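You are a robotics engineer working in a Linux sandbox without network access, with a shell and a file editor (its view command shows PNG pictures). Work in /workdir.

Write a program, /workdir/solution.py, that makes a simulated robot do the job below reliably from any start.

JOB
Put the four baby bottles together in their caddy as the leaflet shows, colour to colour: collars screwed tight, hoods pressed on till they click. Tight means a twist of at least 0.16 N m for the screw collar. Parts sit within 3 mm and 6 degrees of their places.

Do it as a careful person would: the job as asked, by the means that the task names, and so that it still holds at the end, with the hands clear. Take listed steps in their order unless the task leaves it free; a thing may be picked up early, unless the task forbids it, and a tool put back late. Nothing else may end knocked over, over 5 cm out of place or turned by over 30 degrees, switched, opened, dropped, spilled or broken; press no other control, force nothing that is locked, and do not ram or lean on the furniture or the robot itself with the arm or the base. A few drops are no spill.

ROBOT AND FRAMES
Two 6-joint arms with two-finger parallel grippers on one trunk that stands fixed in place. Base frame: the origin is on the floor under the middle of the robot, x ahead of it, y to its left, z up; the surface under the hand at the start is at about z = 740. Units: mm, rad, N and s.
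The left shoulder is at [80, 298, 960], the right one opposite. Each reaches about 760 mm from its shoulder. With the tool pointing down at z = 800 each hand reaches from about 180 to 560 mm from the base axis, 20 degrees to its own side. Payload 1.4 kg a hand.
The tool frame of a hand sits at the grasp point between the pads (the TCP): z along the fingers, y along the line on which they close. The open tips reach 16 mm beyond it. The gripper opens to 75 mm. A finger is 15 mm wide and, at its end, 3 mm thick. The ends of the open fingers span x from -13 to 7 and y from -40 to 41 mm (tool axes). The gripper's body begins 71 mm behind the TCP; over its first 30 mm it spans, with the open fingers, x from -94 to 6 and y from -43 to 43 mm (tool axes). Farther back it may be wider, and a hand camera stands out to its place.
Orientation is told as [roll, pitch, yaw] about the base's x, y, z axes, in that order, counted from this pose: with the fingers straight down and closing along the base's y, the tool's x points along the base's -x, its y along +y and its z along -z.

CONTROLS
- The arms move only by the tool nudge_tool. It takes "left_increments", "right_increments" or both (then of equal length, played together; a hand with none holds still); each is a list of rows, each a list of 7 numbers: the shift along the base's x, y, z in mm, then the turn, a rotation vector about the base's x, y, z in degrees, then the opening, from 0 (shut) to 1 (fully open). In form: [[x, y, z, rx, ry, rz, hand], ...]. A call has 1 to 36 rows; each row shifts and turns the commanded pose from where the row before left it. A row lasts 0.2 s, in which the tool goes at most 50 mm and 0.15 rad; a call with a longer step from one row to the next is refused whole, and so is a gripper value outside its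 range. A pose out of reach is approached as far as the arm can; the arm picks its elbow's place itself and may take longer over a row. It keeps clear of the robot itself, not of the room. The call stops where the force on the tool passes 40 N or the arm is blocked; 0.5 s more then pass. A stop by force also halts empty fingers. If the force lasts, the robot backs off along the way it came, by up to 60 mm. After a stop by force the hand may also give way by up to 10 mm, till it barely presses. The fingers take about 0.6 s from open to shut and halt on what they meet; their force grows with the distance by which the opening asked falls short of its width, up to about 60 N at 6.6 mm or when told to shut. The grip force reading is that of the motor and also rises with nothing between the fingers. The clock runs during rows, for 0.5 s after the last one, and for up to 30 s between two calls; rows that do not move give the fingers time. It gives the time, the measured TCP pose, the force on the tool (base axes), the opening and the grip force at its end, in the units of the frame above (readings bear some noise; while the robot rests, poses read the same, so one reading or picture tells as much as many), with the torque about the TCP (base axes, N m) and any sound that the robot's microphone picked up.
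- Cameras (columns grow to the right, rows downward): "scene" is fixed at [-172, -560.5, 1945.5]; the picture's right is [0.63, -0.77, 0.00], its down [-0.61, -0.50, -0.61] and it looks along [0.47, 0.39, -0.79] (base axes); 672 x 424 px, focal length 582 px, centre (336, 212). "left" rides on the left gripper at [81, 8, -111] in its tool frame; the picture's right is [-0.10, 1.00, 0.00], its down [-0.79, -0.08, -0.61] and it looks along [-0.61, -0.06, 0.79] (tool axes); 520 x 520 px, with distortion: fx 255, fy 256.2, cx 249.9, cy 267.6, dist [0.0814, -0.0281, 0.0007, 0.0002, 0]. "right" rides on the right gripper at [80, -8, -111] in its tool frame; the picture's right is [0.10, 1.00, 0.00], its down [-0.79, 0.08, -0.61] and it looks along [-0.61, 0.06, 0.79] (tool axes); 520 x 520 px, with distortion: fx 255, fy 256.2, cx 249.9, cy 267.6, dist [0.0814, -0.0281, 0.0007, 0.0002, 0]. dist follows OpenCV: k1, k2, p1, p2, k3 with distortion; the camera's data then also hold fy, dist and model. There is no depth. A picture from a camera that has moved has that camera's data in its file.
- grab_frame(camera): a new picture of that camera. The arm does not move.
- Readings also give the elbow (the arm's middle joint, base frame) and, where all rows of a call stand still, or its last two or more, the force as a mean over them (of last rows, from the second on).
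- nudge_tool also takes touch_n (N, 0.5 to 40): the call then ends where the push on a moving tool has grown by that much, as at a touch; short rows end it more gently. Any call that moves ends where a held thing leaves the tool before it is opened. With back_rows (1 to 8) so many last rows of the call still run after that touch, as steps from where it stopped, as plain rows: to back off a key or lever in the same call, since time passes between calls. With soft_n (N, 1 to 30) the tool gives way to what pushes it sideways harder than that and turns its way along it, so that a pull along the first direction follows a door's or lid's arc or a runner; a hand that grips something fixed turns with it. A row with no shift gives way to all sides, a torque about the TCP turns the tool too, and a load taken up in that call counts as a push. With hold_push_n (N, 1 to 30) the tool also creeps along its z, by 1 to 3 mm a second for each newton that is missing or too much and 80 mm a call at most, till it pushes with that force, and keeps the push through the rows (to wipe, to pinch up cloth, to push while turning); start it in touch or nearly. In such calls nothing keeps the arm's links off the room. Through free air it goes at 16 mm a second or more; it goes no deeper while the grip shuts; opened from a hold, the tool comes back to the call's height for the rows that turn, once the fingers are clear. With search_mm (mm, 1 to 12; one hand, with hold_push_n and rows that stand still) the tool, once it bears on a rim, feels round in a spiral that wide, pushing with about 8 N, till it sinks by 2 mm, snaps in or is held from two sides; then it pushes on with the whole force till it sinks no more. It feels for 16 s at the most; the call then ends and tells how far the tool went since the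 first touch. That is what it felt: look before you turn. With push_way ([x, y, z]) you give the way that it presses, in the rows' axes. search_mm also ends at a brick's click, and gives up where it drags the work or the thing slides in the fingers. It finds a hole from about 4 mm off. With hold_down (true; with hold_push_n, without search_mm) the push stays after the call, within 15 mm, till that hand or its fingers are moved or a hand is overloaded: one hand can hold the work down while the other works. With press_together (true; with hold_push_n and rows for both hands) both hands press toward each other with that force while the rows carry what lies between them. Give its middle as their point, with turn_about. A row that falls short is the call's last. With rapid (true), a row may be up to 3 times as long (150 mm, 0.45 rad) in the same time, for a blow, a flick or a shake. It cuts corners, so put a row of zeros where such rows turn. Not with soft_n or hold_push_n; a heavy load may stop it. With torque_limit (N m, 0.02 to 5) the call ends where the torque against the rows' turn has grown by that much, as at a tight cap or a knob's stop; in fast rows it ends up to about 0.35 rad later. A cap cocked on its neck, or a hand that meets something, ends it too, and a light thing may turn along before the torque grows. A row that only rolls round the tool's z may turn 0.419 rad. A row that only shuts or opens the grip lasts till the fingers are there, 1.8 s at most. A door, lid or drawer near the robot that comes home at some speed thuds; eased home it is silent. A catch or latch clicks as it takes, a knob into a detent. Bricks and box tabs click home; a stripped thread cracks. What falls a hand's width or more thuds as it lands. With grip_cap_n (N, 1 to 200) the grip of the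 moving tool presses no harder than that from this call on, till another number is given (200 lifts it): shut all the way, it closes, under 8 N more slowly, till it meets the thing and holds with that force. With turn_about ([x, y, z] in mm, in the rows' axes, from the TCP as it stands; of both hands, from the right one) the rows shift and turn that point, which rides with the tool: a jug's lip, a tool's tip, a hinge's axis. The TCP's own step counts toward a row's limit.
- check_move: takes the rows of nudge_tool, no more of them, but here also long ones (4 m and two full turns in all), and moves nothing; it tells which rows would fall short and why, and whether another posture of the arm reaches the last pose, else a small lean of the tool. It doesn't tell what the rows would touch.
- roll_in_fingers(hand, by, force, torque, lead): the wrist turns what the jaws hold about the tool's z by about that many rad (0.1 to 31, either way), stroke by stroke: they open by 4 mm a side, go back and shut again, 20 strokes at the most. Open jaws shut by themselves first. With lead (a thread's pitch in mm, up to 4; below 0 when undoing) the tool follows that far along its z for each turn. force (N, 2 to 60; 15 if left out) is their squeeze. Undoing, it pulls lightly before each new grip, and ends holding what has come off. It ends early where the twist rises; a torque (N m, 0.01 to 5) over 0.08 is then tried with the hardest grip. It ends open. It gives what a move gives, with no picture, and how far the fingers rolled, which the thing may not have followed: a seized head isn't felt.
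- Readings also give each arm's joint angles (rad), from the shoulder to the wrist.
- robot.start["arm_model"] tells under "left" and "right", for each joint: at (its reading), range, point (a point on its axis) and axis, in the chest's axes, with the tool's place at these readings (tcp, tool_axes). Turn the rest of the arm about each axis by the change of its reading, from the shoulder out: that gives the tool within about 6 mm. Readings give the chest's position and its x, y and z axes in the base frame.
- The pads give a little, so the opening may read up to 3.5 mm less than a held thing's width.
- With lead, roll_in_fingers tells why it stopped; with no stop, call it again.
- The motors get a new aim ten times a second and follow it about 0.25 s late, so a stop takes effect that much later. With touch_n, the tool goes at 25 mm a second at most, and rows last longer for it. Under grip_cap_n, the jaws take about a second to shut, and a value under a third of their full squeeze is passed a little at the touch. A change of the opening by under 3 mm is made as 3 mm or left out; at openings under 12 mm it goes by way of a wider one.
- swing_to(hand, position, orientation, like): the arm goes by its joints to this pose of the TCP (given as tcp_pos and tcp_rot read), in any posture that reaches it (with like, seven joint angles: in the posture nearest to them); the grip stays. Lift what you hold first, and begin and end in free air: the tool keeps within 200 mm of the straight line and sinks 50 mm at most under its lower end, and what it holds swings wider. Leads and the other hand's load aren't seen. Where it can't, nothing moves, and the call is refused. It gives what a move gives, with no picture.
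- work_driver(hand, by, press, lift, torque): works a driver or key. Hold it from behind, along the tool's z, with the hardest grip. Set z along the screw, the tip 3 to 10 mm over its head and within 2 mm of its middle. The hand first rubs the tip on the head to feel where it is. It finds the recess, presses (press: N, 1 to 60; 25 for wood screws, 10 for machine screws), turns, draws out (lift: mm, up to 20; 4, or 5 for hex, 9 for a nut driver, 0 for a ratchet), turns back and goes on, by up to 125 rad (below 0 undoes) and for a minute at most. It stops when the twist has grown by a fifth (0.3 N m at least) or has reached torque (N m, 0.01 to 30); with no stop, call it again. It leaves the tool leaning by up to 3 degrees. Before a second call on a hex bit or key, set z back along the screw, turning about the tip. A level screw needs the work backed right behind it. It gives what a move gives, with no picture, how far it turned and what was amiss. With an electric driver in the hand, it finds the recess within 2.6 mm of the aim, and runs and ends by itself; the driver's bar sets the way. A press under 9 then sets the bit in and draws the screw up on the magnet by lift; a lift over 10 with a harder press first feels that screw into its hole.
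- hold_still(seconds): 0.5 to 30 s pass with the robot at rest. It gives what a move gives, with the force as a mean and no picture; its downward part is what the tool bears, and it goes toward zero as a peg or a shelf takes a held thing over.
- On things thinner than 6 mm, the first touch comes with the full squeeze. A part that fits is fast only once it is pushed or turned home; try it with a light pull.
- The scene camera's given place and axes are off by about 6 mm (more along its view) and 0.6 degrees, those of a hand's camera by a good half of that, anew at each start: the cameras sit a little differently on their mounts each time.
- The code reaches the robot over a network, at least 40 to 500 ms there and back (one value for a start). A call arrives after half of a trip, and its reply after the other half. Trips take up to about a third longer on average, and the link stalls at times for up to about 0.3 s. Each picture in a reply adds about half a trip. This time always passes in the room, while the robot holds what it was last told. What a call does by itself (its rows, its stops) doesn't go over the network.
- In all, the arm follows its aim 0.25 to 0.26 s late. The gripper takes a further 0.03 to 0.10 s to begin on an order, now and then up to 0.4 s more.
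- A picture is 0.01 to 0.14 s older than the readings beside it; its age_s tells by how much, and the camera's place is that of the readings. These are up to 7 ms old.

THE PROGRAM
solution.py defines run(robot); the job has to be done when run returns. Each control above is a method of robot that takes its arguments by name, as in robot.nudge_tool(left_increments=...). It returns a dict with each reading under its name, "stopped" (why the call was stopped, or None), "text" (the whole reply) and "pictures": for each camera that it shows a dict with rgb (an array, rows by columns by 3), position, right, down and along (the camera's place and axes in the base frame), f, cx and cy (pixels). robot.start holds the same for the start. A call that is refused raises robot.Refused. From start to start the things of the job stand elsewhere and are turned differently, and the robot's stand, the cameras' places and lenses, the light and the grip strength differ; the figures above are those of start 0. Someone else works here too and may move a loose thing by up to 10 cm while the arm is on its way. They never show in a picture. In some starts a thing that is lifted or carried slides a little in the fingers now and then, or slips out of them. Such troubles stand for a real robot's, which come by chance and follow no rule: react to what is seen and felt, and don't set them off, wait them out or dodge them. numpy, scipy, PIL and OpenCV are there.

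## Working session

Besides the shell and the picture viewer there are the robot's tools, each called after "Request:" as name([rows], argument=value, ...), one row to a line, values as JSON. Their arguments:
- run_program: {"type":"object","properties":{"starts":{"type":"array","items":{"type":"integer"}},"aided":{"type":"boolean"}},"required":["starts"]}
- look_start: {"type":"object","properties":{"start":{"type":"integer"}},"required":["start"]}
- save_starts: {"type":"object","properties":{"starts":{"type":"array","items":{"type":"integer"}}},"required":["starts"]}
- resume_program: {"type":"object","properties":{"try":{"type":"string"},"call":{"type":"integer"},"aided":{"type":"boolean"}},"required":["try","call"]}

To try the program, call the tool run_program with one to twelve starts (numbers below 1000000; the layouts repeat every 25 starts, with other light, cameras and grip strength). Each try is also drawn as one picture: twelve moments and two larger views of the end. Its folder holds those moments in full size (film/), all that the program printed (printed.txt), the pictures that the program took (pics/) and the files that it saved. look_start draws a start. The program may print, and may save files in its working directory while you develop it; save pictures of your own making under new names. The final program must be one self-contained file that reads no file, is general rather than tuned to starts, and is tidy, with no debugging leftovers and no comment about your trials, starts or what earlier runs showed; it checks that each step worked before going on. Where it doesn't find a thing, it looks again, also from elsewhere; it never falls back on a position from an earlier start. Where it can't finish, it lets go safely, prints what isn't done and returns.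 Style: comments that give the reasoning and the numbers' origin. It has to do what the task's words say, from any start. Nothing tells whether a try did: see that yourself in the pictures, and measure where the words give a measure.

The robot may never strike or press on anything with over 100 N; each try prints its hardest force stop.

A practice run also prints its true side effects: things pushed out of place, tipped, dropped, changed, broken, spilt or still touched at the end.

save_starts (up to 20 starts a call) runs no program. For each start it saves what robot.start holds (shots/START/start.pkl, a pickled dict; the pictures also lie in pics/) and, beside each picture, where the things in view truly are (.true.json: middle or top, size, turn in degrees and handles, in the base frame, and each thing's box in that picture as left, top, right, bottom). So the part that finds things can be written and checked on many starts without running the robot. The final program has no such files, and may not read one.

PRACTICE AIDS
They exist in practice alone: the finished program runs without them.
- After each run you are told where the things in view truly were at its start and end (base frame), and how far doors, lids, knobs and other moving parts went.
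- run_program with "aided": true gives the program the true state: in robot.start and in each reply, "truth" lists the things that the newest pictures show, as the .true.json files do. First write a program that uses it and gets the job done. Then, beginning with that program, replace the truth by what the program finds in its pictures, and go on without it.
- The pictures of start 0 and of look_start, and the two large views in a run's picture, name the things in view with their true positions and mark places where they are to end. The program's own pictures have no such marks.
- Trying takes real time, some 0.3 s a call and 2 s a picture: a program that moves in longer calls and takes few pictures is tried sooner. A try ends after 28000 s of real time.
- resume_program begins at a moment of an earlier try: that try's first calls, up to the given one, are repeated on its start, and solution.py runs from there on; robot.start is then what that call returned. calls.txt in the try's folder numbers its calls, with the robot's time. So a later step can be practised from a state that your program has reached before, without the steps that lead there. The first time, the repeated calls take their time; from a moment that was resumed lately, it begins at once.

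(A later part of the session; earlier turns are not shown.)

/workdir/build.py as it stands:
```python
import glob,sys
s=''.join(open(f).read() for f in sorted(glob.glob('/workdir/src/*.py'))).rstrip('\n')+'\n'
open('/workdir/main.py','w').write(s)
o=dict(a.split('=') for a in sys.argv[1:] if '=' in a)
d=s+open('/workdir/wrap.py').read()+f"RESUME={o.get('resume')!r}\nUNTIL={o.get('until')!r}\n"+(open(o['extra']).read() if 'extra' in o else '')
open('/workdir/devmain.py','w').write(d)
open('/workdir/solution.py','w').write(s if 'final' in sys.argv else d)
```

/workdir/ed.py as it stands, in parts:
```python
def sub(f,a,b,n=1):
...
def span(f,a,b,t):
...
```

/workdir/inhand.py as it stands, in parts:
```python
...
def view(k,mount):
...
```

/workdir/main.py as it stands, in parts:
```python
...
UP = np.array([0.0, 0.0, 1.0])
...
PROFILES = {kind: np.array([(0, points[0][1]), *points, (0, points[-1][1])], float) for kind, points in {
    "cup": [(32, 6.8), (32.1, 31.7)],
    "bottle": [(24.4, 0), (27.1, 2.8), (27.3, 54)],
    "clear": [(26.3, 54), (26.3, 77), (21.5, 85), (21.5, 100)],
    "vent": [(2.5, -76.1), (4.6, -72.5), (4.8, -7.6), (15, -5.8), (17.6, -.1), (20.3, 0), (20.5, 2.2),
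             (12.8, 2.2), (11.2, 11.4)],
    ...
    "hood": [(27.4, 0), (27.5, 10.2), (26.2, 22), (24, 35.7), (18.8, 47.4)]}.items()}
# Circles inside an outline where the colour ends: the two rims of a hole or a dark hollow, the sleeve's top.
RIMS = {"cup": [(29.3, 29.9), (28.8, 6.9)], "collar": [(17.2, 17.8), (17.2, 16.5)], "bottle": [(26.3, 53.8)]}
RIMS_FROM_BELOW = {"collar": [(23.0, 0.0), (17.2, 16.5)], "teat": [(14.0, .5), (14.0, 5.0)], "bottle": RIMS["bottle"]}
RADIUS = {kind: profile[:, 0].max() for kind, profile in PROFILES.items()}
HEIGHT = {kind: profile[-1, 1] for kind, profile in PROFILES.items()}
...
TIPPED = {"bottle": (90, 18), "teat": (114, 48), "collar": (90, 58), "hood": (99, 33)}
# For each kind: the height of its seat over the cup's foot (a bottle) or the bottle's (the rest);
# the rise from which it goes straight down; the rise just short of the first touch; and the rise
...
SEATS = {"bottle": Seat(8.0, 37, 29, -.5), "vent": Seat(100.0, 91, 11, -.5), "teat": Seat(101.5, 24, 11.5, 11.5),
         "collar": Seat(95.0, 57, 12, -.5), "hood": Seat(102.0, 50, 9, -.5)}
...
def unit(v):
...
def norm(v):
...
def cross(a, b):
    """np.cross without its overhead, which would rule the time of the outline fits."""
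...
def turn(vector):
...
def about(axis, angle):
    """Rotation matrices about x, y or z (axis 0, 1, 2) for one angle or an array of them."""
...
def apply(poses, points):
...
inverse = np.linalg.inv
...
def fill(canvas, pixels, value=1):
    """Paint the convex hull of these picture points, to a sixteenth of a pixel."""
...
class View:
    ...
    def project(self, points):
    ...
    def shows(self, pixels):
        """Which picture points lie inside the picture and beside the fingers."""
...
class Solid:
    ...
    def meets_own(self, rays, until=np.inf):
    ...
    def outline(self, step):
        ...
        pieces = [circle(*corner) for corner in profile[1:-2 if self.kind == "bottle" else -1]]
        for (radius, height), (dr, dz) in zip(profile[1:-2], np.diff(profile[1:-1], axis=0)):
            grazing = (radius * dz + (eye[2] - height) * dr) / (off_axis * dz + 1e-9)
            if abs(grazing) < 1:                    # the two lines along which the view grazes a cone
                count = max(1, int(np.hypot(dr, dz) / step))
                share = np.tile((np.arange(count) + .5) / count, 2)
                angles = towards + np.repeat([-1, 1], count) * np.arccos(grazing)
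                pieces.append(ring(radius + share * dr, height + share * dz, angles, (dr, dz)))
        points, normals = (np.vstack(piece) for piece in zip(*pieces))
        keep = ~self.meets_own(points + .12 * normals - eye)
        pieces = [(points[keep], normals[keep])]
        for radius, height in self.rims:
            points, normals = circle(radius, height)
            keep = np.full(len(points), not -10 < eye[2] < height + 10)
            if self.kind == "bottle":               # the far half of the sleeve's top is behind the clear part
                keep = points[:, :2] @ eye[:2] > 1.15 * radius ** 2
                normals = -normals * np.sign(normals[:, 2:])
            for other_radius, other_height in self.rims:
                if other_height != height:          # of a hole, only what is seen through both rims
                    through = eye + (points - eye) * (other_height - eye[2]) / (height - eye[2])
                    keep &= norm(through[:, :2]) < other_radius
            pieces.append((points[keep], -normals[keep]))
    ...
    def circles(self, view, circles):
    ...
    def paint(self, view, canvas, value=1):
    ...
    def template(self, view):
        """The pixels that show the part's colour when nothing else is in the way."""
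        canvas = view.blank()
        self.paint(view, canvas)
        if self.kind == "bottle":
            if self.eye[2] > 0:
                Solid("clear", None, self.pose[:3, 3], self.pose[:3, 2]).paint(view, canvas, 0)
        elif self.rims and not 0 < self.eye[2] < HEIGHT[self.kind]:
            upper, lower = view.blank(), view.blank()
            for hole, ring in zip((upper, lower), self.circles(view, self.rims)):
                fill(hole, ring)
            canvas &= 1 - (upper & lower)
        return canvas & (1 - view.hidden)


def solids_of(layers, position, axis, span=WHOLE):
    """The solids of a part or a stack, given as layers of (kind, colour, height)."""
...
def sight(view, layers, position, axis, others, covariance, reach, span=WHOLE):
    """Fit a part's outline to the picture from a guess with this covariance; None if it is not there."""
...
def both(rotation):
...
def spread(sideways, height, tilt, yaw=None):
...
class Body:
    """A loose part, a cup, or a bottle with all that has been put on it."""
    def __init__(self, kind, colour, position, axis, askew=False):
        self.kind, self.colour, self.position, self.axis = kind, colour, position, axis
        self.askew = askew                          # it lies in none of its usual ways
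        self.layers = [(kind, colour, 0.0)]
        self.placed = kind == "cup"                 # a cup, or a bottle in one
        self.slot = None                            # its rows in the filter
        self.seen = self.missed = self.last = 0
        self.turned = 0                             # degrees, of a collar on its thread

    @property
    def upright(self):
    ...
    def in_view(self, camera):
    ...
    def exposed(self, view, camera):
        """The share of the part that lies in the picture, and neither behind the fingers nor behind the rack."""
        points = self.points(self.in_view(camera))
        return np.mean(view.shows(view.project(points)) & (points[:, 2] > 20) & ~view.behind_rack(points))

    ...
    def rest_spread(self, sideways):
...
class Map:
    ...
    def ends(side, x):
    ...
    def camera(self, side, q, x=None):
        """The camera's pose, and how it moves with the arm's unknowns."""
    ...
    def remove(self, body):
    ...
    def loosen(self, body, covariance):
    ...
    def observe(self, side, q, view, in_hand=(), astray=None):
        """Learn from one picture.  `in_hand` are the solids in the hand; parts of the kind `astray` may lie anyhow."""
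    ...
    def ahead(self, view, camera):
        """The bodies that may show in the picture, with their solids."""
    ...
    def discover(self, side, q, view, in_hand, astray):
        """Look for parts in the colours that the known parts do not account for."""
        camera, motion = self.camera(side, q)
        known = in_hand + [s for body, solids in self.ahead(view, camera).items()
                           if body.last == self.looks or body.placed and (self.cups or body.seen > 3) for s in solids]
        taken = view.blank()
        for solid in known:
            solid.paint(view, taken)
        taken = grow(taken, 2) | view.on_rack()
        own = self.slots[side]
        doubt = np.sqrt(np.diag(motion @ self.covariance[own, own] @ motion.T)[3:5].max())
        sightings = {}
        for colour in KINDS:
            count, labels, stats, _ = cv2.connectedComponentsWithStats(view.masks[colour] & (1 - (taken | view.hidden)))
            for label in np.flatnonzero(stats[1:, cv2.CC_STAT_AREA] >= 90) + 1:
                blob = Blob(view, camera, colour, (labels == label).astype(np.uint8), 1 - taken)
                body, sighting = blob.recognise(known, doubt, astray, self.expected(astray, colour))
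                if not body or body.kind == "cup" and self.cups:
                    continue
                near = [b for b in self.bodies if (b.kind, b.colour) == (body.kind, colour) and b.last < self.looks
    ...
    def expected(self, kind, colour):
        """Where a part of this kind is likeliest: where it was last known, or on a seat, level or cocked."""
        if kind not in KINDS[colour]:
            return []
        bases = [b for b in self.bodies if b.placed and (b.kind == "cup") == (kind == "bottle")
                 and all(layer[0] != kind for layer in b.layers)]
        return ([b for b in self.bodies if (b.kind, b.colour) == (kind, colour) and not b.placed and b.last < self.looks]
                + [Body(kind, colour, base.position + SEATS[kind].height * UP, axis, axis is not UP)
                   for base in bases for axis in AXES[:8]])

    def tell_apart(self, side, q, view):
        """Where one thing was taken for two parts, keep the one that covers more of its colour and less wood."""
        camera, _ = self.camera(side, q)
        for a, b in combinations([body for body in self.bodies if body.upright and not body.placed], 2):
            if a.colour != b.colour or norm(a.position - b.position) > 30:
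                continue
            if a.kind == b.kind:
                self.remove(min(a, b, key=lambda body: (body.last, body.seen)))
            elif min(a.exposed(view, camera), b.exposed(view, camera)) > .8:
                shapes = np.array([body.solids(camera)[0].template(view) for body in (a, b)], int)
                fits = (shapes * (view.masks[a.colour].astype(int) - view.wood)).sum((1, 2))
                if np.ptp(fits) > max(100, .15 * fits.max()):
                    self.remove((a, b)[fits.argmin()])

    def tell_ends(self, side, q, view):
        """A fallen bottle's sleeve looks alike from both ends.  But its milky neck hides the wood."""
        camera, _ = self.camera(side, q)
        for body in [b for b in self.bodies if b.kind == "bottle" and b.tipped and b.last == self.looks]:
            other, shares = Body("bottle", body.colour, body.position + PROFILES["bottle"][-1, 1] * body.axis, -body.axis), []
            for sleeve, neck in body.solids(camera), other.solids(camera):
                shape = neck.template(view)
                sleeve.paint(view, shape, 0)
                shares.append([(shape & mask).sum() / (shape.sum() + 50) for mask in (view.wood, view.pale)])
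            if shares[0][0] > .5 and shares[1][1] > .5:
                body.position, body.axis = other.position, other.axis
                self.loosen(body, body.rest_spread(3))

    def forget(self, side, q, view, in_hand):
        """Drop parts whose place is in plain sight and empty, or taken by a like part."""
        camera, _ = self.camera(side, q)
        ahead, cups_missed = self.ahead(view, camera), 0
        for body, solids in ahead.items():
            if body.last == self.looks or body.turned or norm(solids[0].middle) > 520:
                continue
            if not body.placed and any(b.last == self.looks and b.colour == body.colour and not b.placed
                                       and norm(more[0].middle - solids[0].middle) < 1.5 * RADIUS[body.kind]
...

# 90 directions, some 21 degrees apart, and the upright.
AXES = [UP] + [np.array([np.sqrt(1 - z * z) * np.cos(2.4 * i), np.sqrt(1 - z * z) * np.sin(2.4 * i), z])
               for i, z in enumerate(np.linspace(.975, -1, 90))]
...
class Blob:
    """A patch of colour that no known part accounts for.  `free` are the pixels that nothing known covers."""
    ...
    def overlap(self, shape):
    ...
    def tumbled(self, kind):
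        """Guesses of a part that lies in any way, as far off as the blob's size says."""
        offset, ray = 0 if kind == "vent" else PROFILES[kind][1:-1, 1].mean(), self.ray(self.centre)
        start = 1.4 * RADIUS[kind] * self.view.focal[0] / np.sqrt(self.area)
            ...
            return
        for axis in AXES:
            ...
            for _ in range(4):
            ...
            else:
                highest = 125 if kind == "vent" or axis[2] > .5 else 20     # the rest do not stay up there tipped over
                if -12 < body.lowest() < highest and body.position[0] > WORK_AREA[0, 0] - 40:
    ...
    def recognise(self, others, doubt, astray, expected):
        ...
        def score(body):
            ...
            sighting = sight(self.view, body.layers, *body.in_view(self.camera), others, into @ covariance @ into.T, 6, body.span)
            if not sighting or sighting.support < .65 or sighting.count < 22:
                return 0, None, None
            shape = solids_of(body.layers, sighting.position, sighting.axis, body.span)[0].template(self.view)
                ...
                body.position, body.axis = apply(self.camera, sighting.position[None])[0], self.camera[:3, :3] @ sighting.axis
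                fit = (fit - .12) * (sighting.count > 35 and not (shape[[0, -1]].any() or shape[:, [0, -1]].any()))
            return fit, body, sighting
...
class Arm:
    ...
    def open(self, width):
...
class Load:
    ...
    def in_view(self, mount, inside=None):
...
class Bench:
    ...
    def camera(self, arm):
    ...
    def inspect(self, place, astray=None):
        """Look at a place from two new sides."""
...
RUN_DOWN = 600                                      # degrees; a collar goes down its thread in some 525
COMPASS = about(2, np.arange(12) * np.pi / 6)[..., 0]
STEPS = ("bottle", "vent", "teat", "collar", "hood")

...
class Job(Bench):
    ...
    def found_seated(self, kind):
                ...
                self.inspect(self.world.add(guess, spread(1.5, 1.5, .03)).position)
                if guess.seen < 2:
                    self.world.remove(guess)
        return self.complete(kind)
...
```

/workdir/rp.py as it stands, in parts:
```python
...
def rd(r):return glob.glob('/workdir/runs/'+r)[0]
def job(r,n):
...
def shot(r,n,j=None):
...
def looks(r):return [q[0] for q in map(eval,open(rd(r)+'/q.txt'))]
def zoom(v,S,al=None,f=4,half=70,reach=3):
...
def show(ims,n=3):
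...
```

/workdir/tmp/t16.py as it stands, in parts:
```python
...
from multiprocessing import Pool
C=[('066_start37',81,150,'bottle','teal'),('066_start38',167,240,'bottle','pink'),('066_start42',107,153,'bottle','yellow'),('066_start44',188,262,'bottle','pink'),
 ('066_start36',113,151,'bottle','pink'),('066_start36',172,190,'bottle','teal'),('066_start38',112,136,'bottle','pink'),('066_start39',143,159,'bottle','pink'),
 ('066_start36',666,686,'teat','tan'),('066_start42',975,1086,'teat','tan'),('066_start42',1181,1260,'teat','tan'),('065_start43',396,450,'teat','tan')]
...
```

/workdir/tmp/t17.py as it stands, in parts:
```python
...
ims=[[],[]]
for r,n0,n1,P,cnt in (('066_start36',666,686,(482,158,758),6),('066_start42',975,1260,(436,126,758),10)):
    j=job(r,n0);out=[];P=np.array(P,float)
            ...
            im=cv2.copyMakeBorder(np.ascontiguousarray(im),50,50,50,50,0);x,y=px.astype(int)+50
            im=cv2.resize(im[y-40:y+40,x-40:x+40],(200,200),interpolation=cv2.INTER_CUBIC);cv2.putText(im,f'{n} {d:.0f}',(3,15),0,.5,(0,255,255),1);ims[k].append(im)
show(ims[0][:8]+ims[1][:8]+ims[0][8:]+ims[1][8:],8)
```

```bash
cd /workdir; cp -r src src066; cat rp.py | head -60; cat ed.py; cat > tmp/t18.py <<'E'
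from rp import *
r,n0,n1,kind,colour=[('066_start44',188,262,'bottle','pink'),('066_start36',113,151,'bottle','pink')][int(sys.argv[1])]
j=job(r,n0);P=j.cups[colour].position+np.array([0,0,45.]);ims=[]
for n in [n for n in looks(r) if n0<n<=n1]:
    h,q,w,v=shot(r,n,j);v.in_rack=inverse(j.ground.rack)@j.world.camera(h,q)[0]
    j.world.observe(h,q,v,[],kind)
    cam=j.world.camera(h,q)[0];own=apply(inverse(cam),P[None]);px=v.project(own)
    if own[0,2]<30 or not v.shows(px)[0]: continue
    b=M.Body(kind,colour,j.cups[colour].position+8*UP,UP)
    others=[s for bb,ss in j.world.ahead(v,cam).items() for s in ss]
    into=M.both(cam[:3,:3].T)
    s=M.sight(v,b.layers,*b.in_view(cam),others,into@M.spread(8,2,.03)@into.T,6)
    print(n,round(norm(own[0])),s and (round(s.support,2),s.count), [(x.kind,x.position.round()) for x in j.world.bodies if x.colour==colour and norm((x.position-P)[:2])<80])
    im=np.clip(v.image*1.3,0,255).astype(np.uint8)[:,:,::-1];m=np.dstack([v.masks[colour]*255]*3)
    for k,im in enumerate((im,m)):
        im=cv2.copyMakeBorder(np.ascontiguousarray(im),70,70,70,70,0);x,y=px[0].astype(int)+70
        im=cv2.resize(im[y-60:y+60,x-60:x+60],(200,200),interpolation=cv2.INTER_CUBIC);cv2.putText(im,f'{n}',(3,15),0,.5,(0,255,255),1);ims.append(im)
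show(ims[:16],8)
E
python3 build.py >/dev/null; ./py tmp/t18.py 0
```

```text
import sys,glob,json,time;sys.path.insert(0,'/workdir')
import devmain as M
from devmain import *
np.set_printoptions(precision=2,suppress=True,linewidth=170)
def rd(r):return glob.glob('/workdir/runs/'+r)[0]
def job(r,n):
    return restore(max(f for f in glob.glob(rd(r)+'/ck*.pk') if int(f[-7:-3])<=n))
def picfile(d,n):
    G=[int(l.split()[0]) for l in open(d+'/calls.txt') if 'grab_frame' in l]
    F=sorted((f for f in glob.glob(d+'/pics/*.png') if not f.split('/')[-1].startswith('000_')),key=lambda f:int(f.split('/')[-1].split('_')[0]))
    return F[G.index(n)-len(G)]
def shot(r,n,j=None):
    d=rd(r);Q={q[0]:q for q in map(eval,open(d+'/q.txt'))};_,h,q,w=Q[n][:4]
    f=picfile(d,n);p=json.load(open(f[:-3]+'json'));p['rgb']=cv2.imread(f)[:,:,::-1];v=View(p)
    if j:v.hide_fingers(j.world.mounts[h],w)
    return h,np.array(q),w,v
def looks(r):return [q[0] for q in map(eval,open(rd(r)+'/q.txt'))]
def zoom(v,S,al=None,f=4,half=70,reach=3):
    c=v.project(S[0].middle[None])[0];al=al or S
    A=np.array([[f,0,f*(half-c[0])],[0,f,f*(half-c[1])]],np.float32)
    im=cv2.warpAffine(np.clip(v.image*1.2,0,255).astype(np.uint8)[:,:,::-1],A,(2*half*f,2*half*f),flags=cv2.INTER_CUBIC)
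    for s in S:
        if s.colour:
            p,n=open_outline(v,s,al)
            if not len(p):continue
            o,_=find_edges(v,s.colour,p,n,reach)
            for x,e in zip(v.project(p),o):cv2.circle(im,tuple(np.rint(A@np.r_[x,1]).astype(int)),1,(0,0,255) if e!=e else (255,255,255) if abs(e)<1.1 else (0,255,255),-1)
    return im
def show(ims,n=3):
    ims=list(ims)
    while len(ims)%n:ims.append(ims[0]*0)
    cv2.imwrite('/workdir/tmp/a.png',np.vstack([np.hstack(ims[i:i+n]) for i in range(0,len(ims),n)]))
def sub(f,a,b,n=1):
    f=f if '.' in str(f) else __import__('glob').glob('/workdir/src/%s_*.py'%f)[0]
    s=open(f).read(); assert s.count(a)>=1,(f,a); open(f,'w').write(s.replace(a,b) if n==0 else s.replace(a,b,n))
def span(f,a,b,t):
    "replace from a up to (not incl.) b"
    f=f if '.' in str(f) else __import__('glob').glob('/workdir/src/%s_*.py'%f)[0]
    s=open(f).read();i=s.index(a);j=s.index(b,i+1) if b else len(s);open(f,'w').write(s[:i]+t+s[j:])
190 369 (np.float64(0.78), np.int64(18)) [('cup', array([471., -50., 740.]))]
192 358 (np.float64(0.9), np.int64(18)) [('cup', array([471., -50., 740.]))]
197 388 None [('cup', array([471., -50., 740.]))]
202 493 None [('cup', array([471., -50., 740.]))]
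207 497 None [('cup', array([471., -50., 740.]))]
209 345 (np.float64(0.83), np.int64(19)) [('cup', array([471., -50., 740.]))]
220 459 None [('cup', array([471., -50., 740.]))]
224 320 (np.float64(0.8), np.int64(16)) [('cup', array([471., -50., 740.]))]
227 308 None [('cup', array([471., -50., 740.]))]
231 427 None [('cup', array([471., -50., 740.]))]
235 390 None [('cup', array([471., -50., 740.]))]
237 376 None [('cup', array([471., -50., 740.]))]
239 454 (np.float64(0.64), np.int64(16)) [('cup', array([471., -50., 740.]))]
242 641 None [('cup', array([471., -50., 740.]))]
244 493 None [('cup', array([471., -50., 740.]))]
246 380 (np.float64(0.69), np.int64(18)) [('cup', array([471., -50., 740.]))]
255 578 None [('cup', array([471., -50., 740.]))]
259 309 None [('cup', array([471., -50., 740.]))]
261 348 (np.float64(0.63), np.int64(19)) [('cup', array([471., -50., 740.]))]
```

View /workdir/tmp/a.png

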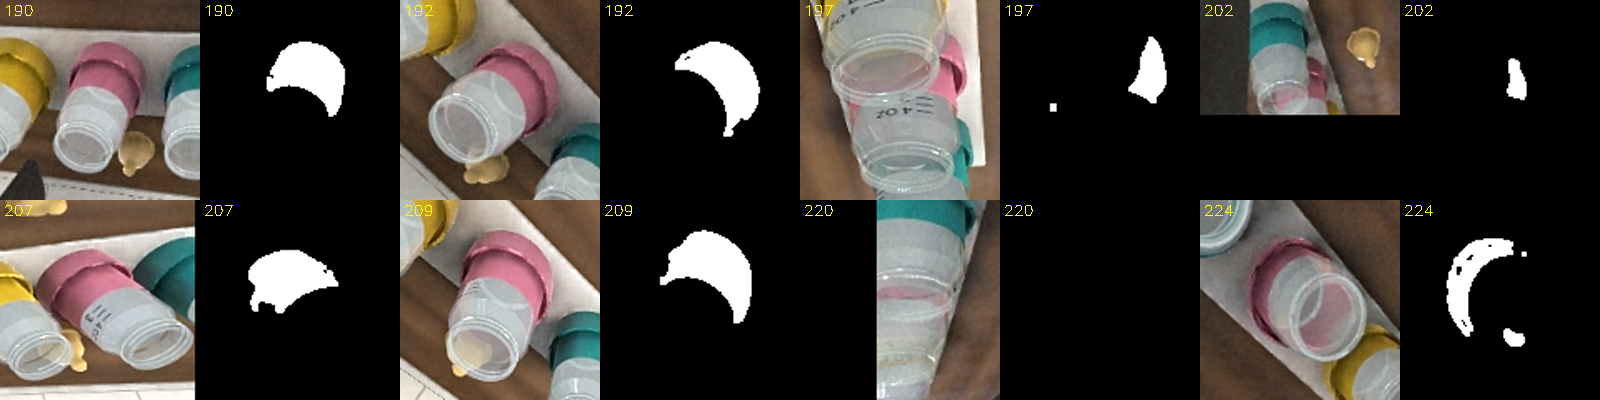

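```bash
cd /workdir; for s in 36 37 38 39 42 44; do echo == $s; W=130 ./lg 066_start$s 0 9999 'TROUBLE|END|!!|DROP|Giving' | grep -v 'snap\|torque' | cut -c1-130 | awk 'NR<=9{print} {l=$0} END{if(NR>9)print "...",NR,l}'; done; cat tmp/x9.py
```

```text
== 36
 109 246 DROP pink bottle [536.2 175.7 879.9]
 111 254 TROUBLE dropped
 155 383 TROUBLE the yellow bottle is not where it was
 168 413 DROP teal bottle [556.8 261.3 878.9]
 170 420 TROUBLE dropped
 198 495 TROUBLE the left arm stopped: something is in the way
 205 510 TROUBLE the left arm stopped: something is in the way
 214 531 TROUBLE the left arm stopped: something is in the way
 228 568 !! None ["left hand out of reach, approached as far as the arm can: row 1 (row 1: the arm can't take that pose from this 
... 38 1502 3730 END
== 37
 77 153 DROP teal bottle [474.6 27.3 945.7]
 78 155 !! None ['heard: thud']
 79 160 TROUBLE dropped
 119 275 TROUBLE the teal bottle is not where it was
 139 331 TROUBLE the teal bottle is not where it was
 150 356 TROUBLE the caddy is not where it was
 156 369 TROUBLE the caddy is not where it was
 165 402 TROUBLE the left arm stopped: something is in the way
 171 443 TROUBLE the teal bottle is not where it was
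... 13  261 694 END
== 38
 108 234 DROP pink bottle [472.7 74.8 888.7]
 110 242 TROUBLE dropped
 120 268 TROUBLE the pink bottle is not where it was
 163 379 DROP pink bottle [488. 63.6 881.4]
 165 387 TROUBLE dropped
 203 490 TROUBLE a bottle is missing
 241 605 TROUBLE a bottle is missing
 276 711 TROUBLE a bottle is missing
 276 711 END
== 39
 139 247 DROP pink bottle [546.9 97.1 883.3]
 141 254 TROUBLE dropped
 151 300 TROUBLE there is no way to stand the pink bottle up
 155 336 TROUBLE there is no way to stand the pink bottle up
 159 374 TROUBLE there is no way to stand the pink bottle up
 159 374 END
== 42
 103 188 DROP yellow bottle [455.5 -8.5 943.1]
 104 190 !! None ['heard: thud']
 105 195 TROUBLE dropped
 144 296 TROUBLE a bottle is missing
 257 516 DROP teal bottle [594.6 271. 884.7]
 259 523 TROUBLE dropped
 298 595 DROP teal bottle [386.2 202.6 885.2]
 300 602 TROUBLE dropped
 372 730 TROUBLE the fingers closed to 0 mm on the blue vent
... 62 1977 4074 END
== 44
 56 124 DROP yellow bottle [342.4 58.9 912.4]
 57 126 !! None ['heard: thud']
 58 131 TROUBLE dropped
 80 183 DROP yellow bottle [405.4 -3.4 919.3]
 81 185 !! None ['heard: thud']
 82 190 TROUBLE dropped
 92 220 !! None ["left hand out of reach, approached as far as the arm can: row 2 (row 2: the arm would meet the robot's body; sho
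 92 220 TROUBLE the left arm stopped: out of reach
 184 414 DROP pink bottle [462.3 -44.3 924.6]
... 60 1903 4314 END
# stress test of the recovery: the fingers let go on the way to a seat
RNG = np.random.default_rng(); DROP = [0]; OFF = set(); CHANCE = .45
_lower, _travel, _loose = Bench.lower, Arm.travel, Bench.loose
def lower(s, arm, station, tool):
    DROP[0] = P.start['clock'] < 1 and station.base is not None and RNG.random() < CHANCE
    return _lower(s, arm, station, tool)
def travel(s, goal, room):
    if DROP[0] and s.load:
        DROP[0] = 0; path = s.route(goal, room); k = max(1, int(len(path) * RNG.uniform(.3, .97)))
        s.must(s.follow(path[:k])); L('DROP', s.load.body.colour, s.load.body.kind, s.tool[:3, 3])
        s.opening = min(s.width + 16, OPEN); s.follow(np.vstack([path[k:k + 3], [path[min(k + 2, len(path) - 1)]] * 3])); s.shut(10)
        raise Trouble('dropped')
    return _travel(s, goal, room)
def attempt(self, step, *arguments, tries=20):
    self.shunned.clear(); row = []
    while tries > 0:
        try:
            self.planned = None; self.recover(); done = sum(map(len, self.done.values()))
            if step(*arguments): return
            tries -= .1
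            if sum(map(len, self.done.values())) > done: row = []
        except (Trouble, self.robot.Refused) as trouble:
            if 'dropped' in str(trouble): continue
            tries -= .5; row.append(str(trouble))
            self.shunned[:] = [] if self.planned is None else self.shunned + [self.planned]
            if arguments and (sum('missing' in t or 'no way' in t for t in row) >= 3 or len(row) >= 9):
                kind = arguments[0]; bad = [b for b in self.parts(kind) if b.tipped or b.askew]; OFF.update(bad[:1])
                seats = self.open_seats(kind); lost = [c for c in seats if kind in ('vent', 'teat') or not self.loose(kind, c)] or seats
                print('FAILED', P.n, row[-1]); L('FAILED', row[-1]); row = []
                if kind == 'bottle': raise KeyboardInterrupt
                self.done[lost[-1]] += [k for k in STEPS if k not in self.done[lost[-1]]]
    raise Trouble('too many')
Bench.lower, Arm.travel, Job.attempt = lower, travel, attempt
Bench.loose = lambda s, *a: [b for b in _loose(s, *a) if b not in OFF]
```

```bash
cd /workdir; cat > tmp/t19.py <<'E'
from rp import *
C=[('066_start37',81,150,'teal'),('066_start38',167,240,'pink'),('066_start42',107,153,'yellow'),('066_start39',143,159,'pink')]
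ims=[]
for r,n0,n1,colour in C:
    j=job(r,n0);out=[]
    T=eval(sys.argv[1])[len(ims)//8]
    P=np.array(T,float)
    for n,side,q,w in map(eval,open(rd(r)+'/q.txt')):
        if not n0<n<=n1: continue
        cam=j.world.camera(side,np.array(q))[0];own=apply(inverse(cam),P[None]);v=j.lenses[side];px=v.project(own)
        if own[0,2]>30 and v.shows(px)[0] and 50<px[0,0]<470 and px[0,1]>40: out.append((norm(own[0]),n,px[0]))
    out=sorted(out,key=lambda x:x[0])[:8];out=(out*4)[:8][::2]
    for d,n,px in out:
        h,q,w,v=shot(r,n,j);m=np.dstack([v.masks[colour]*255,v.masks[colour]*255,v.pale*255])
        for k,im in enumerate((np.clip(v.image*1.3,0,255).astype(np.uint8)[:,:,::-1],m)):
            im=cv2.copyMakeBorder(np.ascontiguousarray(im),80,80,80,80,0);x,y=px.astype(int)+80
            im=cv2.resize(im[y-65:y+65,x-65:x+65],(200,200),interpolation=cv2.INTER_CUBIC);cv2.putText(im,f'{n} {d:.0f}',(3,15),0,.5,(0,255,255),1);ims.append(im)
show(ims,8)
E
for c in 37:81:150:teal 38:167:240:pink 42:107:153:yellow 39:143:159:pink; do IFS=: read s a b col <<<$c; W=170 ./lg 066_start$s $a $b "$col bottle|$col.bottle" | tail -n 2; done; grep -n "'T'\| T " wrap.py | head
```

```text
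 139 331 look r n2 | -teal bottle [511.5 43.9 798.7] t109 s2a T [35.6 17.9 -16.1] tilt 72
 139 331 TROUBLE the teal bottle is not where it was
 153 319 STAND_UP yellow bottle [458.2 -8.3 767.9] t48 s2a
 159 374 TROUBLE there is no way to stand the pink bottle up
 159 374 FAILED there is no way to stand the pink bottle up
```

```bash
cd /workdir; W=170 ./lg 066_start38 167 240 "pink" | grep -v 'hood\|collar\|cup' | head -3;  W=170 ./lg 066_start39 143 159 "pink" | head -8; ls runs/066_start38 | grep -v 'ck\|^v' ; tail -c 1500 runs/066_start38/printed.txt | head -5
```

```text
 147 262 STAND_UP pink bottle [738.4 155.4 766.8] t88 s2a
 151 300 TROUBLE there is no way to stand the pink bottle up
 151 300 STAND_UP pink bottle [737.1 100.9 768.7] t92 s2a
 155 336 TROUBLE there is no way to stand the pink bottle up
 155 336 STAND_UP pink bottle [737. 100.8 768.7] t92 s4a
 159 374 TROUBLE there is no way to stand the pink bottle up
 159 374 FAILED there is no way to stand the pink bottle up
a.txt
calls.txt
film
film.png
log.txt
pics
printed.txt
q.txt
solution.py
FAILED 276 a bottle is missing
END calls 276 clock 711 real 402 wait 278
```

```bash
cd /workdir; head -c 600 runs/066_start38/a.txt; echo; grep -n "truth" wrap.py | head -5; ./py tmp/t19.py "[(547,62,783),(480,40,790),(470,-8,785),(737,128,768)]"
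```

```text
(1, 'right', 11, [-0.8727, 0.04348, 1.6955, 1.25241, 1.56686, 0.004], [-0.873, 0.047, 1.7, 1.251, 1.569, -0.005], [0.0, 0.0, 0.0, 0.0, 0.0, 0.0], False, False, [-0.86368, 0.04348, 1.6976, 1.25241, 1.56686, -0.00309])
(3, 'left', 11, [-0.61357, 0.00339, 1.89861, 1.23259, 1.57489, -0.004], [-0.609, 0.012, 1.897, 1.229, 1.578, 0.0], [0.0, 0.0, 0.0, 0.0, 0.0, 0.0], False, False, [-0.59996, 0.00634, 1.89539, 1.23451, 1.57489, 1e-05])
(6, 'left', 10, [0.12183, -0.00374, 1.9056, 1.23948, 1.5676, 0.29766], [0.115, -0.007, 1.913, 1.234, 1.566, 0.291], [0.0, 0.0, 0.0, 0.0, 0.0, 0.0], False, False, [0.11
10:        s.robot, s.n, s.start, s.Refused, s.clock, s.truth, s.wait = robot, n, robot.start, robot.Refused, robot.start['clock'], None, 0
19:            if 'truth' in r and name == 'grab_frame': s.truth = r['truth']
27:def truths(tr):
37:    c = [t for t in truths(P.truth) if t[0] == kind]
```

View /workdir/tmp/a.png

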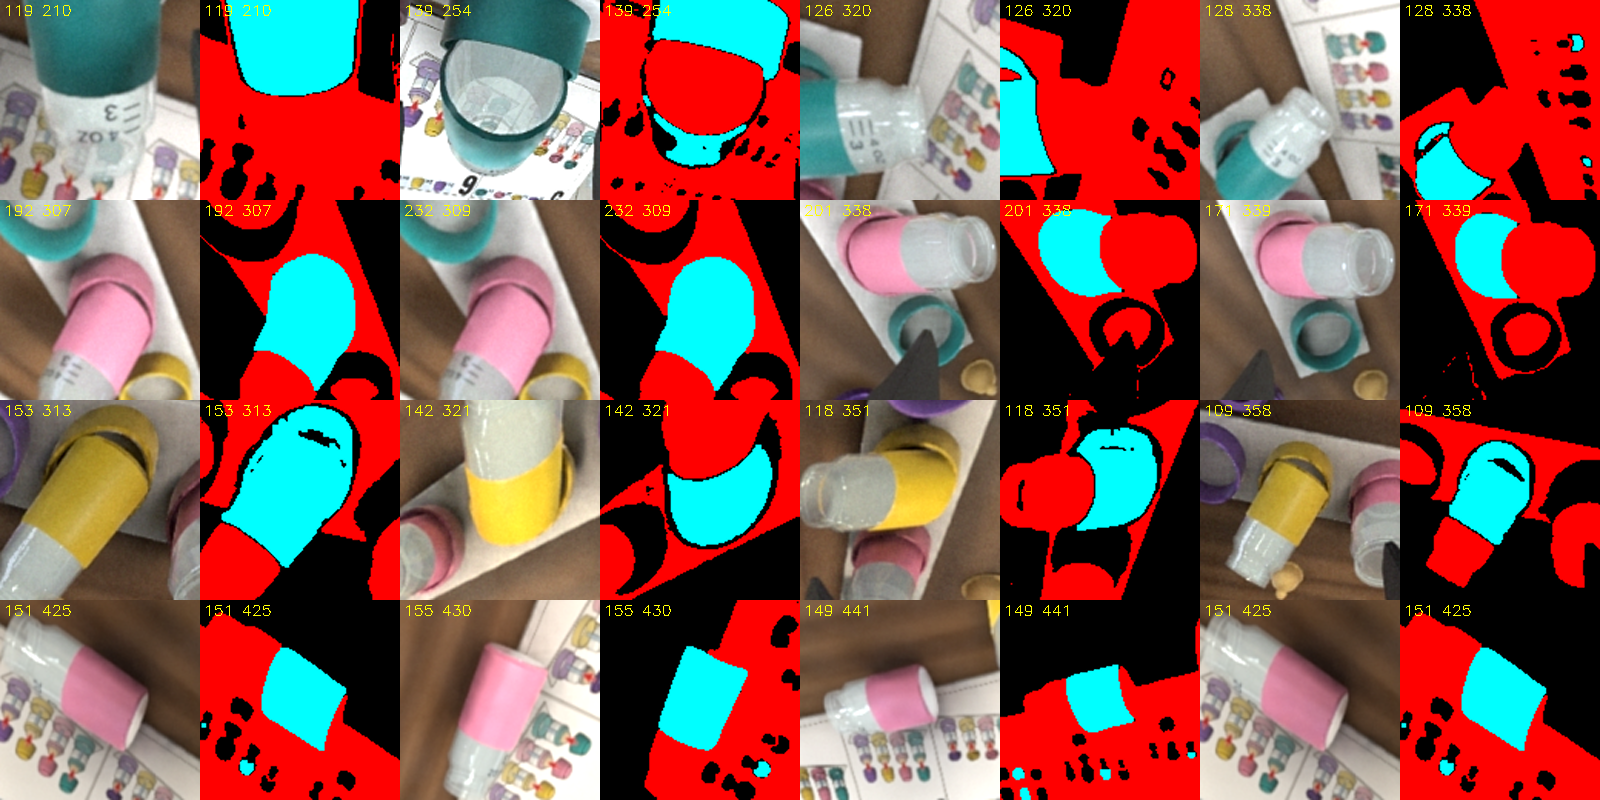

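```bash
cd /workdir; cat > tmp/e.py <<'E'
from ed import *
sub(1,'''a dark hollow, the sleeve's top.''','''a dark hollow, the sleeve's ends.''')
sub(1,'''"teat": [(14.0, .5), (14.0, 5.0)], "bottle": RIMS["bottle"]}''','''"teat": [(14.0, .5), (14.0, 5.0)],
                   "bottle": [(26.3, 53.8), (25.0, .6)]}''')
sub(1,'''# For each kind: the height of its seat''','''# A bottle that leans on a cup's rim with its foot inside: the angle, and how far the foot's middle is
# behind the cup's and over the table.
LEANS = [(25, 6, 19), (37, 11, 24), (48, 15, 28), (60, 19, 36), (72, 23, 44)]
# For each kind: the height of its seat''')
sub(2,'''        keep = ~self.meets_own(points + .12 * normals - eye)
''','''        keep = ~self.meets_own(points + .12 * normals - eye)
        if self.kind == "bottle" and eye[2] < 0:    # round the clear foot the sleeve is too thin to show
            keep &= points[:, 2] > 3
''')
span(2,'''            keep = np.full(len(points), not -10''','''        points, normals = (np.vstack(piece) for piece in zip(*pieces))
        keep = (points[:, 2] > self.span''','''            if self.kind == "bottle":               # the far half of a sleeve's end is behind the clear part
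                keep = points[:, :2] @ eye[:2] > 1.15 * radius ** 2
                normals = normals * np.sign(normals[:, 2:] * (profile[-1, 1] / 2 - height))
            else:                                   # of a hole, only what is seen through both rims
                keep = np.full(len(points), not -10 < eye[2] < height + 10)
                for other_radius, other_height in set(self.rims) - {(radius, height)}:
                    through = eye + (points - eye) * (other_height - eye[2]) / (height - eye[2])
                    keep &= norm(through[:, :2]) < other_radius
            pieces.append((points[keep], -normals[keep]))
''')
sub(2,'''.paint(view, canvas, 0)
        elif self.rims''','''.paint(view, canvas, 0)
            else:
                fill(canvas, self.circles(view, self.rims)[1], 0)
        elif self.rims''')
sub(3,'''        self.turned = 0                             # degrees, of a collar on its thread
''','''        self.turned = 0                             # degrees, of a collar on its thread
        self.ends = 0.0                             # how much speaks for a fallen bottle's lying this way round
''')
sub(3,'''        points = self.points(self.in_view(camera))
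        return np.mean(''','''        position, axis = self.in_view(camera)
        if self.kind == "bottle" and self.tipped and abs(unit(position) @ axis) > .85:
            return 0.0                              # end on, its sleeve hardly shows
        points = self.points((position, axis))
        return np.mean(''')
span(3,'''        return ([b for b in self.bodies if (b.kind, b.colour) == (kind, colour) and not b.placed and b.last''','''    def tell_apart''','''        places = [(SEATS[kind].height * UP, axis) for axis in AXES[:8]]
        if kind == "bottle":
            places[1:] = [(height * UP - back * way, turn(np.radians(tilt) * cross(UP, way)) @ UP)
                          for tilt, back, height in LEANS for way in COMPASS]
        return ([b for b in self.bodies if (b.kind, b.colour) == (kind, colour) and not b.placed and b.last < self.looks]
                + [Body(kind, colour, base.position + shift, axis, axis is not UP) for base in bases for shift, axis in places])

''')
span(3,'''    def tell_ends''','''    def forget''','''    def tell_ends(self, side, q, view):
        """A fallen bottle's sleeve looks alike from both ends.  But its milky neck pales all that lies behind it."""
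        camera, _ = self.camera(side, q)
        for body in [b for b in self.bodies if b.kind == "bottle" and b.tipped and b.last == self.looks]:
            other = Body("bottle", body.colour, body.position + PROFILES["bottle"][-1, 1] * body.axis, -body.axis)
            solids = [s for b, solids in self.ahead(view, camera).items() if b is not body for s in solids]
            for sign, (sleeve, neck) in (-1, body.solids(camera)), (1, other.solids(camera)):
                shape = neck.template(view)
                for solid in [sleeve] + [s for s in solids if norm(s.middle) < norm(neck.middle) - 25]:
                    solid.paint(view, shape, 0)
                body.ends += sign * (shape & (1 - view.pale)).sum() / (shape.sum() + 50)
            if body.ends < -.15:
                body.position, body.axis, body.ends = other.position, other.axis, -body.ends
                self.loosen(body, body.rest_spread(3))

''')
sub(3,'''                highest = 125 if kind == "vent" or axis[2] > .5 else 20     # the rest do not stay up there tipped over''','''                highest = 125 if kind == "vent" or axis[2] > .5 else 35     # tipped over, the rest stay on a cup at most''')
sub(8,'''COMPASS = about(2, np.arange(12) * np.pi / 6)[..., 0]
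''','')
sub(3,'''# 90 directions, some 21''','''COMPASS = about(2, np.arange(12) * np.pi / 6)[..., 0]
# 90 directions, some 21''')
sub(8,'''                if guess.seen < 2:
                    self.world.remove(guess)''','''                if guess.seen == 1:
                    self.inspect(guess.position)
                if guess.seen < 2:
                    self.world.remove(guess)''')
E
./py tmp/e.py; grep -n "setdefault" wrap.py; grep -n -A8 "^def restore" wrap.py
```

```text
126:    for a in s.arms.values(): a.robot = robot; a.snapped = vars(s).setdefault("snapped", set()); vars(a).setdefault("handled", None)
127:    vars(s.ground).setdefault('rack', np.eye(4))
129:    vars(s.ground).setdefault("rack", np.eye(4)); vars(s.world).setdefault("table", widened(s.ground.table, -20))
130:    s.world.cups = s.cups; vars(s).setdefault('nearer', 0); vars(s).setdefault('leaving', False); vars(s).setdefault('slides', 1); vars(s.world).setdefault('caddy_missed', 0); vars(s).setdefault('caddy_ready', False)
109:def restore(name, robot=None):
110-    import gzip
111-    class Up(pickle.Unpickler):
112-        def persistent_load(_, k): return GRIPS[k[0]][k[1]] if k[1] >= 0 else RIGHTING[k[0]][0]
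113-    memo = {}
114-    def go(o):
115-        if isinstance(o, dict) and '__c' in o:
116-            if id(o) not in memo:
117-                c = globals()[o['__c']]; memo[id(o)] = x = c.__new__(c)
```

```bash
cd /workdir; sed -i '130a\    Body.ends = 0.0' wrap.py; sed -n 128,134p wrap.py; python3 build.py >/dev/null; time ./py tmp/t16.py 0 1 2 3 4 5 6 7
```

```text
    if 'board' not in vars(s.ground): s.ground.outline_things(); s.rack_home = s.ground.rack; s.rack_lost = False
    vars(s.ground).setdefault("rack", np.eye(4)); vars(s.world).setdefault("table", widened(s.ground.table, -20))
    s.world.cups = s.cups; vars(s).setdefault('nearer', 0); vars(s).setdefault('leaving', False); vars(s).setdefault('slides', 1); vars(s.world).setdefault('caddy_missed', 0); vars(s).setdefault('caddy_ready', False)
    Body.ends = 0.0
    for c, b in vars(s).pop('stacks', {}).items(): s.world.remove(s.cups[c]); s.cups[c] = b; b.layers.append(('cup', c, -8.0))
    return s
def ck(s, *a):multiprocessing.pool.RemoteTraceback: 
"""
Traceback (most recent call last):
  File "/workdir/tmp/t16.py", line 11, in go
    j.world.observe(h,q,v,[],kind);k+=1
    ~~~~~~~~~~~~~~~^^^^^^^^^^^^^^^
  File "/workdir/devmain.py", line 891, in observe
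    self.tell_ends(side, q, view)
    ~~~~~~~~~~~~~~^^^^^^^^^^^^^^^
  File "/workdir/devmain.py", line 995, in tell_ends
    body.ends += sign * (shape & (1 - view.pale)).sum() / (shape.sum() + 50)
                 ~~~~~^~~~~~~~~~~~~~~~~~~~~~~~~~~~~~~~~
OverflowError: Python integer -1 out of bounds for uint64
"""

The above exception was the direct cause of the following exception:

Traceback (most recent call last):
  File "/workdir/tmp/t16.py", line 16, in <module>
    with Pool(2) as p: print('\n'.join(p.map(go,C,1)))
                                       ~~~~~^^^^^^^^
OverflowError: Python integer -1 out of bounds for uint64

real	0m25.272s
user	0m45.844s
sys	0m0.270s
```

```bash
cd /workdir; cat > tmp/e.py <<'E'
from ed import *
sub(3,'''body.ends += sign * (shape & (1 - view.pale)).sum() / (shape.sum() + 50)''','''body.ends += sign * cv2.countNonZero(shape & (1 - view.pale)) / (cv2.countNonZero(shape) + 50)''')
E
./py tmp/e.py; python3 build.py >/dev/null; time ./py tmp/t16.py 0 1 2 3 4 5 6 7
```

```text
start37 81 bottle looks 29 hits 21 0.9s: 83:[467 18 779]t72/27s1 85:[466 20 782]t72/27s2 88:[465 21 783]t72/26s3 93:[465 21 782]t72/26s4 148:[465 20 781]t72/26s21
start38 167 bottle looks 31 hits 0 0.6s: 
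start42 107 bottle looks 20 hits 8 0.5s: 109:[459 -9 766]t49/-33s1 113:[458 -9 768]t49/-33s2 118:[458 -8 768]t48/-33s3 127:[459 -8 768]t48/-33s4 153:[458 -8 768]t48/-33s8
start44 188 bottle looks 32 hits 0 0.4s: 
start36 113 bottle looks 16 hits 0 0.6s: 
start36 172 bottle looks 9 hits 6 1.0s: 176:[555 265 778]t66/-45s1 178:[551 268 778]t71/-44s2 180:[551 268 780]t71/-44s3 182:[551 267 780]t71/-44s4 186:[551 267 780]t70/-44s6
start38 112 bottle looks 10 hits 9 0.9s: 114:[432 -6 767]t88/162s1 116:[433 -7 767]t82/160s2 118:[433 -7 766]t83/160s3 123:[433 -7 767]t88/164s4 135:[434 -7 767]t89/164s9
start39 143 bottle looks 8 hits 8 0.7s: 145:[738 156 767]t88/-91s1 147:[738 157 767]t89/-90s2 149:[738 156 767]t88/-90s3 151:[738 156 767]t89/-90s4 159:[738 155 767]t89/-90s8
real	0m51.819s
user	1m38.777s
sys	0m0.199s
```

```bash
cd /workdir; cat > tmp/t20.py <<'E'
from rp import *
r,n0,n1,kind,colour,P=eval(sys.argv[1]);P=np.array(P,float)
j=job(r,n0);ims=[];rec=M.Blob.recognise;osight=M.sight;cur=[None]
def sight(view,layers,position,axis,others,*a):
    s=osight(view,layers,position,axis,others,*a)
    b=cur[0]
    if b is not None and layers[0][0]==kind:
        ax=b.camera[:3,:3]@(s.axis if s else axis);p=apply(b.camera,(s.position if s else position)[None])[0]
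        a0=b.camera[:3,:3]@axis
        ov=s and b.overlap(solids_of(layers,s.position,s.axis)[0].template(view)&b.free)
        LOG.append(f"t{np.degrees(np.arccos(a0[2].clip(-1,1))):.0f}>"+(f"{p.round().astype(int)}t{np.degrees(np.arccos(ax[2].clip(-1,1))):.0f} s{s.support:.2f} n{s.count} o{ov:.2f}" if s else '-'))
        if s and len(LOG)<=int(sys.argv[2]): ims.append(cv2.resize(zoom(view,solids_of(layers,s.position,s.axis),others+solids_of(layers,s.position,s.axis),half=55 if kind=='bottle' else 40),(260,260)))
    return s
M.sight=sight
def recognise(s,*a):
    global LOG
    px=s.view.project(apply(inverse(s.camera),P[None]))[0]
    if s.colour==colour and norm(px-s.centre)<45: cur[0]=s;LOG=[]
    o=rec(s,*a)
    if cur[0]: print(N,int(s.area),o[0] and o[0].kind,' | '.join(LOG).replace('  ',' '))
    cur[0]=None;return o
M.Blob.recognise=recognise
for N in [n for n in looks(r) if n0<n<=n1]:
    h,q,w,v=shot(r,N,j);v.in_rack=inverse(j.ground.rack)@j.world.camera(h,q)[0]
    j.world.observe(h,q,v,[],kind)
show(ims[:12],6)
E
./py tmp/t20.py "('066_start38',167,203,'bottle','pink',(480,40,790))" 1 | cut -c1-260
```

```text
180 187 None t37>[489 64 762]t38 s0.80 n32 o0.86
185 171 None 
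192 121 None 
```

```bash
cd /workdir; cat >> tmp/t20.py <<'E'
print([(b.kind,b.position.round(),b.seen,j.world.looks-b.last) for b in j.world.bodies if b.colour==colour and norm((b.position-P)[:2])<120])
E
./py tmp/t20.py "('066_start38',167,172,'bottle','pink',(490,50,790))" 1 2>&1| cut -c1-260 | tail -n 4;  ./py tmp/t20.py "('066_start38',167,203,'bottle','pink',(495,75,780))" 1 | cut -c1-260
```

```text
    return _nx.concatenate(arrs, 0, dtype=dtype, casting=casting)
           ~~~~~~~~~~~~~~~^^^^^^^^^^^^^^^^^^^^^^^^^^^^^^^^^^^^^^^
ValueError: need at least one array to concatenate
180 187 None t37>[489 64 762]t38 s0.80 n32 o0.86
185 171 None 
185 100 None 
192 121 None 
192 99 None t37>[489 64 763]t37 s0.75 n38 o0.42
[('cup', array([500.,  64., 740.]), 42, 16)]
```

```bash
cd /workdir; sed -i 's/norm(px-s.centre)<45/norm(px-s.centre)<90/' tmp/t20.py; ./py tmp/t20.py "('066_start38',167,203,'bottle','pink',(495,65,780))" 1 | cut -c1-300
```

```text
180 187 None t37>[489 64 762]t38 s0.80 n32 o0.86
185 171 None 
185 100 None 
192 121 None 
192 99 None t37>[489 64 763]t37 s0.75 n38 o0.42
[('cup', array([500.,  64., 740.]), 42, 16)]
```

```bash
cd /workdir; cat > tmp/t21.py <<'E'
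from rp import *
r='066_start38';j=job(r,167);ims=[];rec=M.Blob.recognise;oi=M.Blob.__init__;B_=[]
def init(s,*a): oi(s,*a);B_.append(s)
M.Blob.__init__=init
for N in [n for n in looks(r) if 167<n<=203]:
    h,q,w,v=shot(r,N,j);v.in_rack=inverse(j.ground.rack)@j.world.camera(h,q)[0];B_.clear()
    j.world.observe(h,q,v,[],'bottle')
    if N in (171,180,192,201):
        im=np.clip(v.image*1.2,0,255).astype(np.uint8)[:,:,::-1].copy()
        if B_: im[B_[0].free==0]//=2
        for b in B_:
            if b.colour=='pink': im[b.mask>0]=(0,255,0)
        ims.append(im);print(N,[(b.kind,b.colour,b.position.round(),b.seen) for b in j.world.bodies if b.last==j.world.looks and b.colour=='pink'])
show(ims,2)
E
./py tmp/t21.py
```

```text
171 [('collar', 'pink', array([ 404., -186.,  740.]), 22)]
180 [('collar', 'pink', array([ 404., -186.,  740.]), 23)]
192 [('hood', 'pink', array([330., 404., 740.]), 14)]
201 [('collar', 'pink', array([ 404., -186.,  740.]), 25)]
```

View /workdir/tmp/a.png

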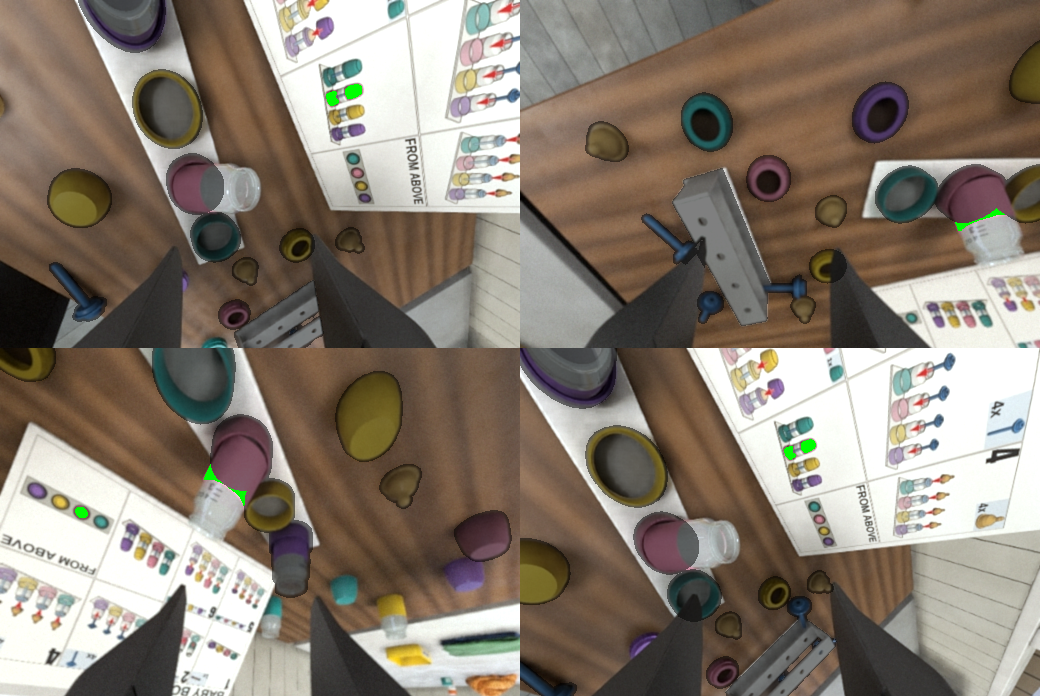

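```bash
cd /workdir; cat > tmp/e.py <<'E'
from ed import *
sub(3,'''        for solid in known:
            solid.paint(view, taken)
''','''        for solid in known:
            if solid.kind == "cup" and astray == "bottle":      # its hollow may hold the bottle
                taken |= solid.template(view)
            else:
                solid.paint(view, taken)
''')
sub(3,'''            if not sighting or sighting.support < .65 or sighting.count < 22:
''','''            least = 15 if body.kind == "bottle" and body in expected else 22        # a cup hides half of a sleeve
            if not sighting or sighting.support < .65 or sighting.count < least:
''')
sub(3,'''(sighting.count > 35 and not''','''(sighting.count > 1.6 * least and not''')
E
./py tmp/e.py; python3 build.py >/dev/null; time ./py tmp/t16.py 0 1 2 3 4 5
```

```text
start37 81 bottle looks 29 hits 18 1.0s: 98:[465 16 784]t71/26s1 100:[465 20 781]t71/27s2 111:[465 20 781]t73/27s3 113:[465 20 781]t73/27s4 148:[465 20 781]t72/26s17
start38 167 bottle looks 31 hits 8 0.7s: 171:[491 69 768]t35/-13s1 192:[491 67 763]t35/-11s2 201:[491 67 764]t35/-11s3 203:[490 67 763]t36/-11s4 239:[491 64 763]t34/-7s8
start42 107 bottle looks 20 hits 7 0.5s: 113:[459 -8 764]t49/-33s1 118:[458 -8 768]t48/-33s2 127:[459 -8 768]t48/-34s3 142:[458 -8 768]t48/-33s4 153:[458 -8 768]t48/-33s7
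start44 188 bottle looks 32 hits 7 0.5s: 190:[471 -50 748]t0/-108s1 192:[471 -50 748]t0/-117s2 209:[471 -50 748]t0/-105s3 224:[471 -50 748]t0/-97s4 261:[471 -50 748]t0/-96s7
start36 113 bottle looks 16 hits 8 0.7s: 115:[540 173 748]t0/-78s1 117:[540 173 748]t0/-56s2 122:[540 173 748]t0/-26s3 137:[540 173 748]t0/-48s4 151:[540 173 748]t0/-91s8
start36 172 bottle looks 9 hits 6 1.0s: 176:[555 265 778]t66/-45s1 178:[551 268 778]t71/-44s2 180:[551 268 780]t71/-44s3 182:[551 267 780]t71/-44s4 186:[551 267 780]t70/-44s6
real	0m51.819s
user	1m36.037s
sys	0m0.219s
```

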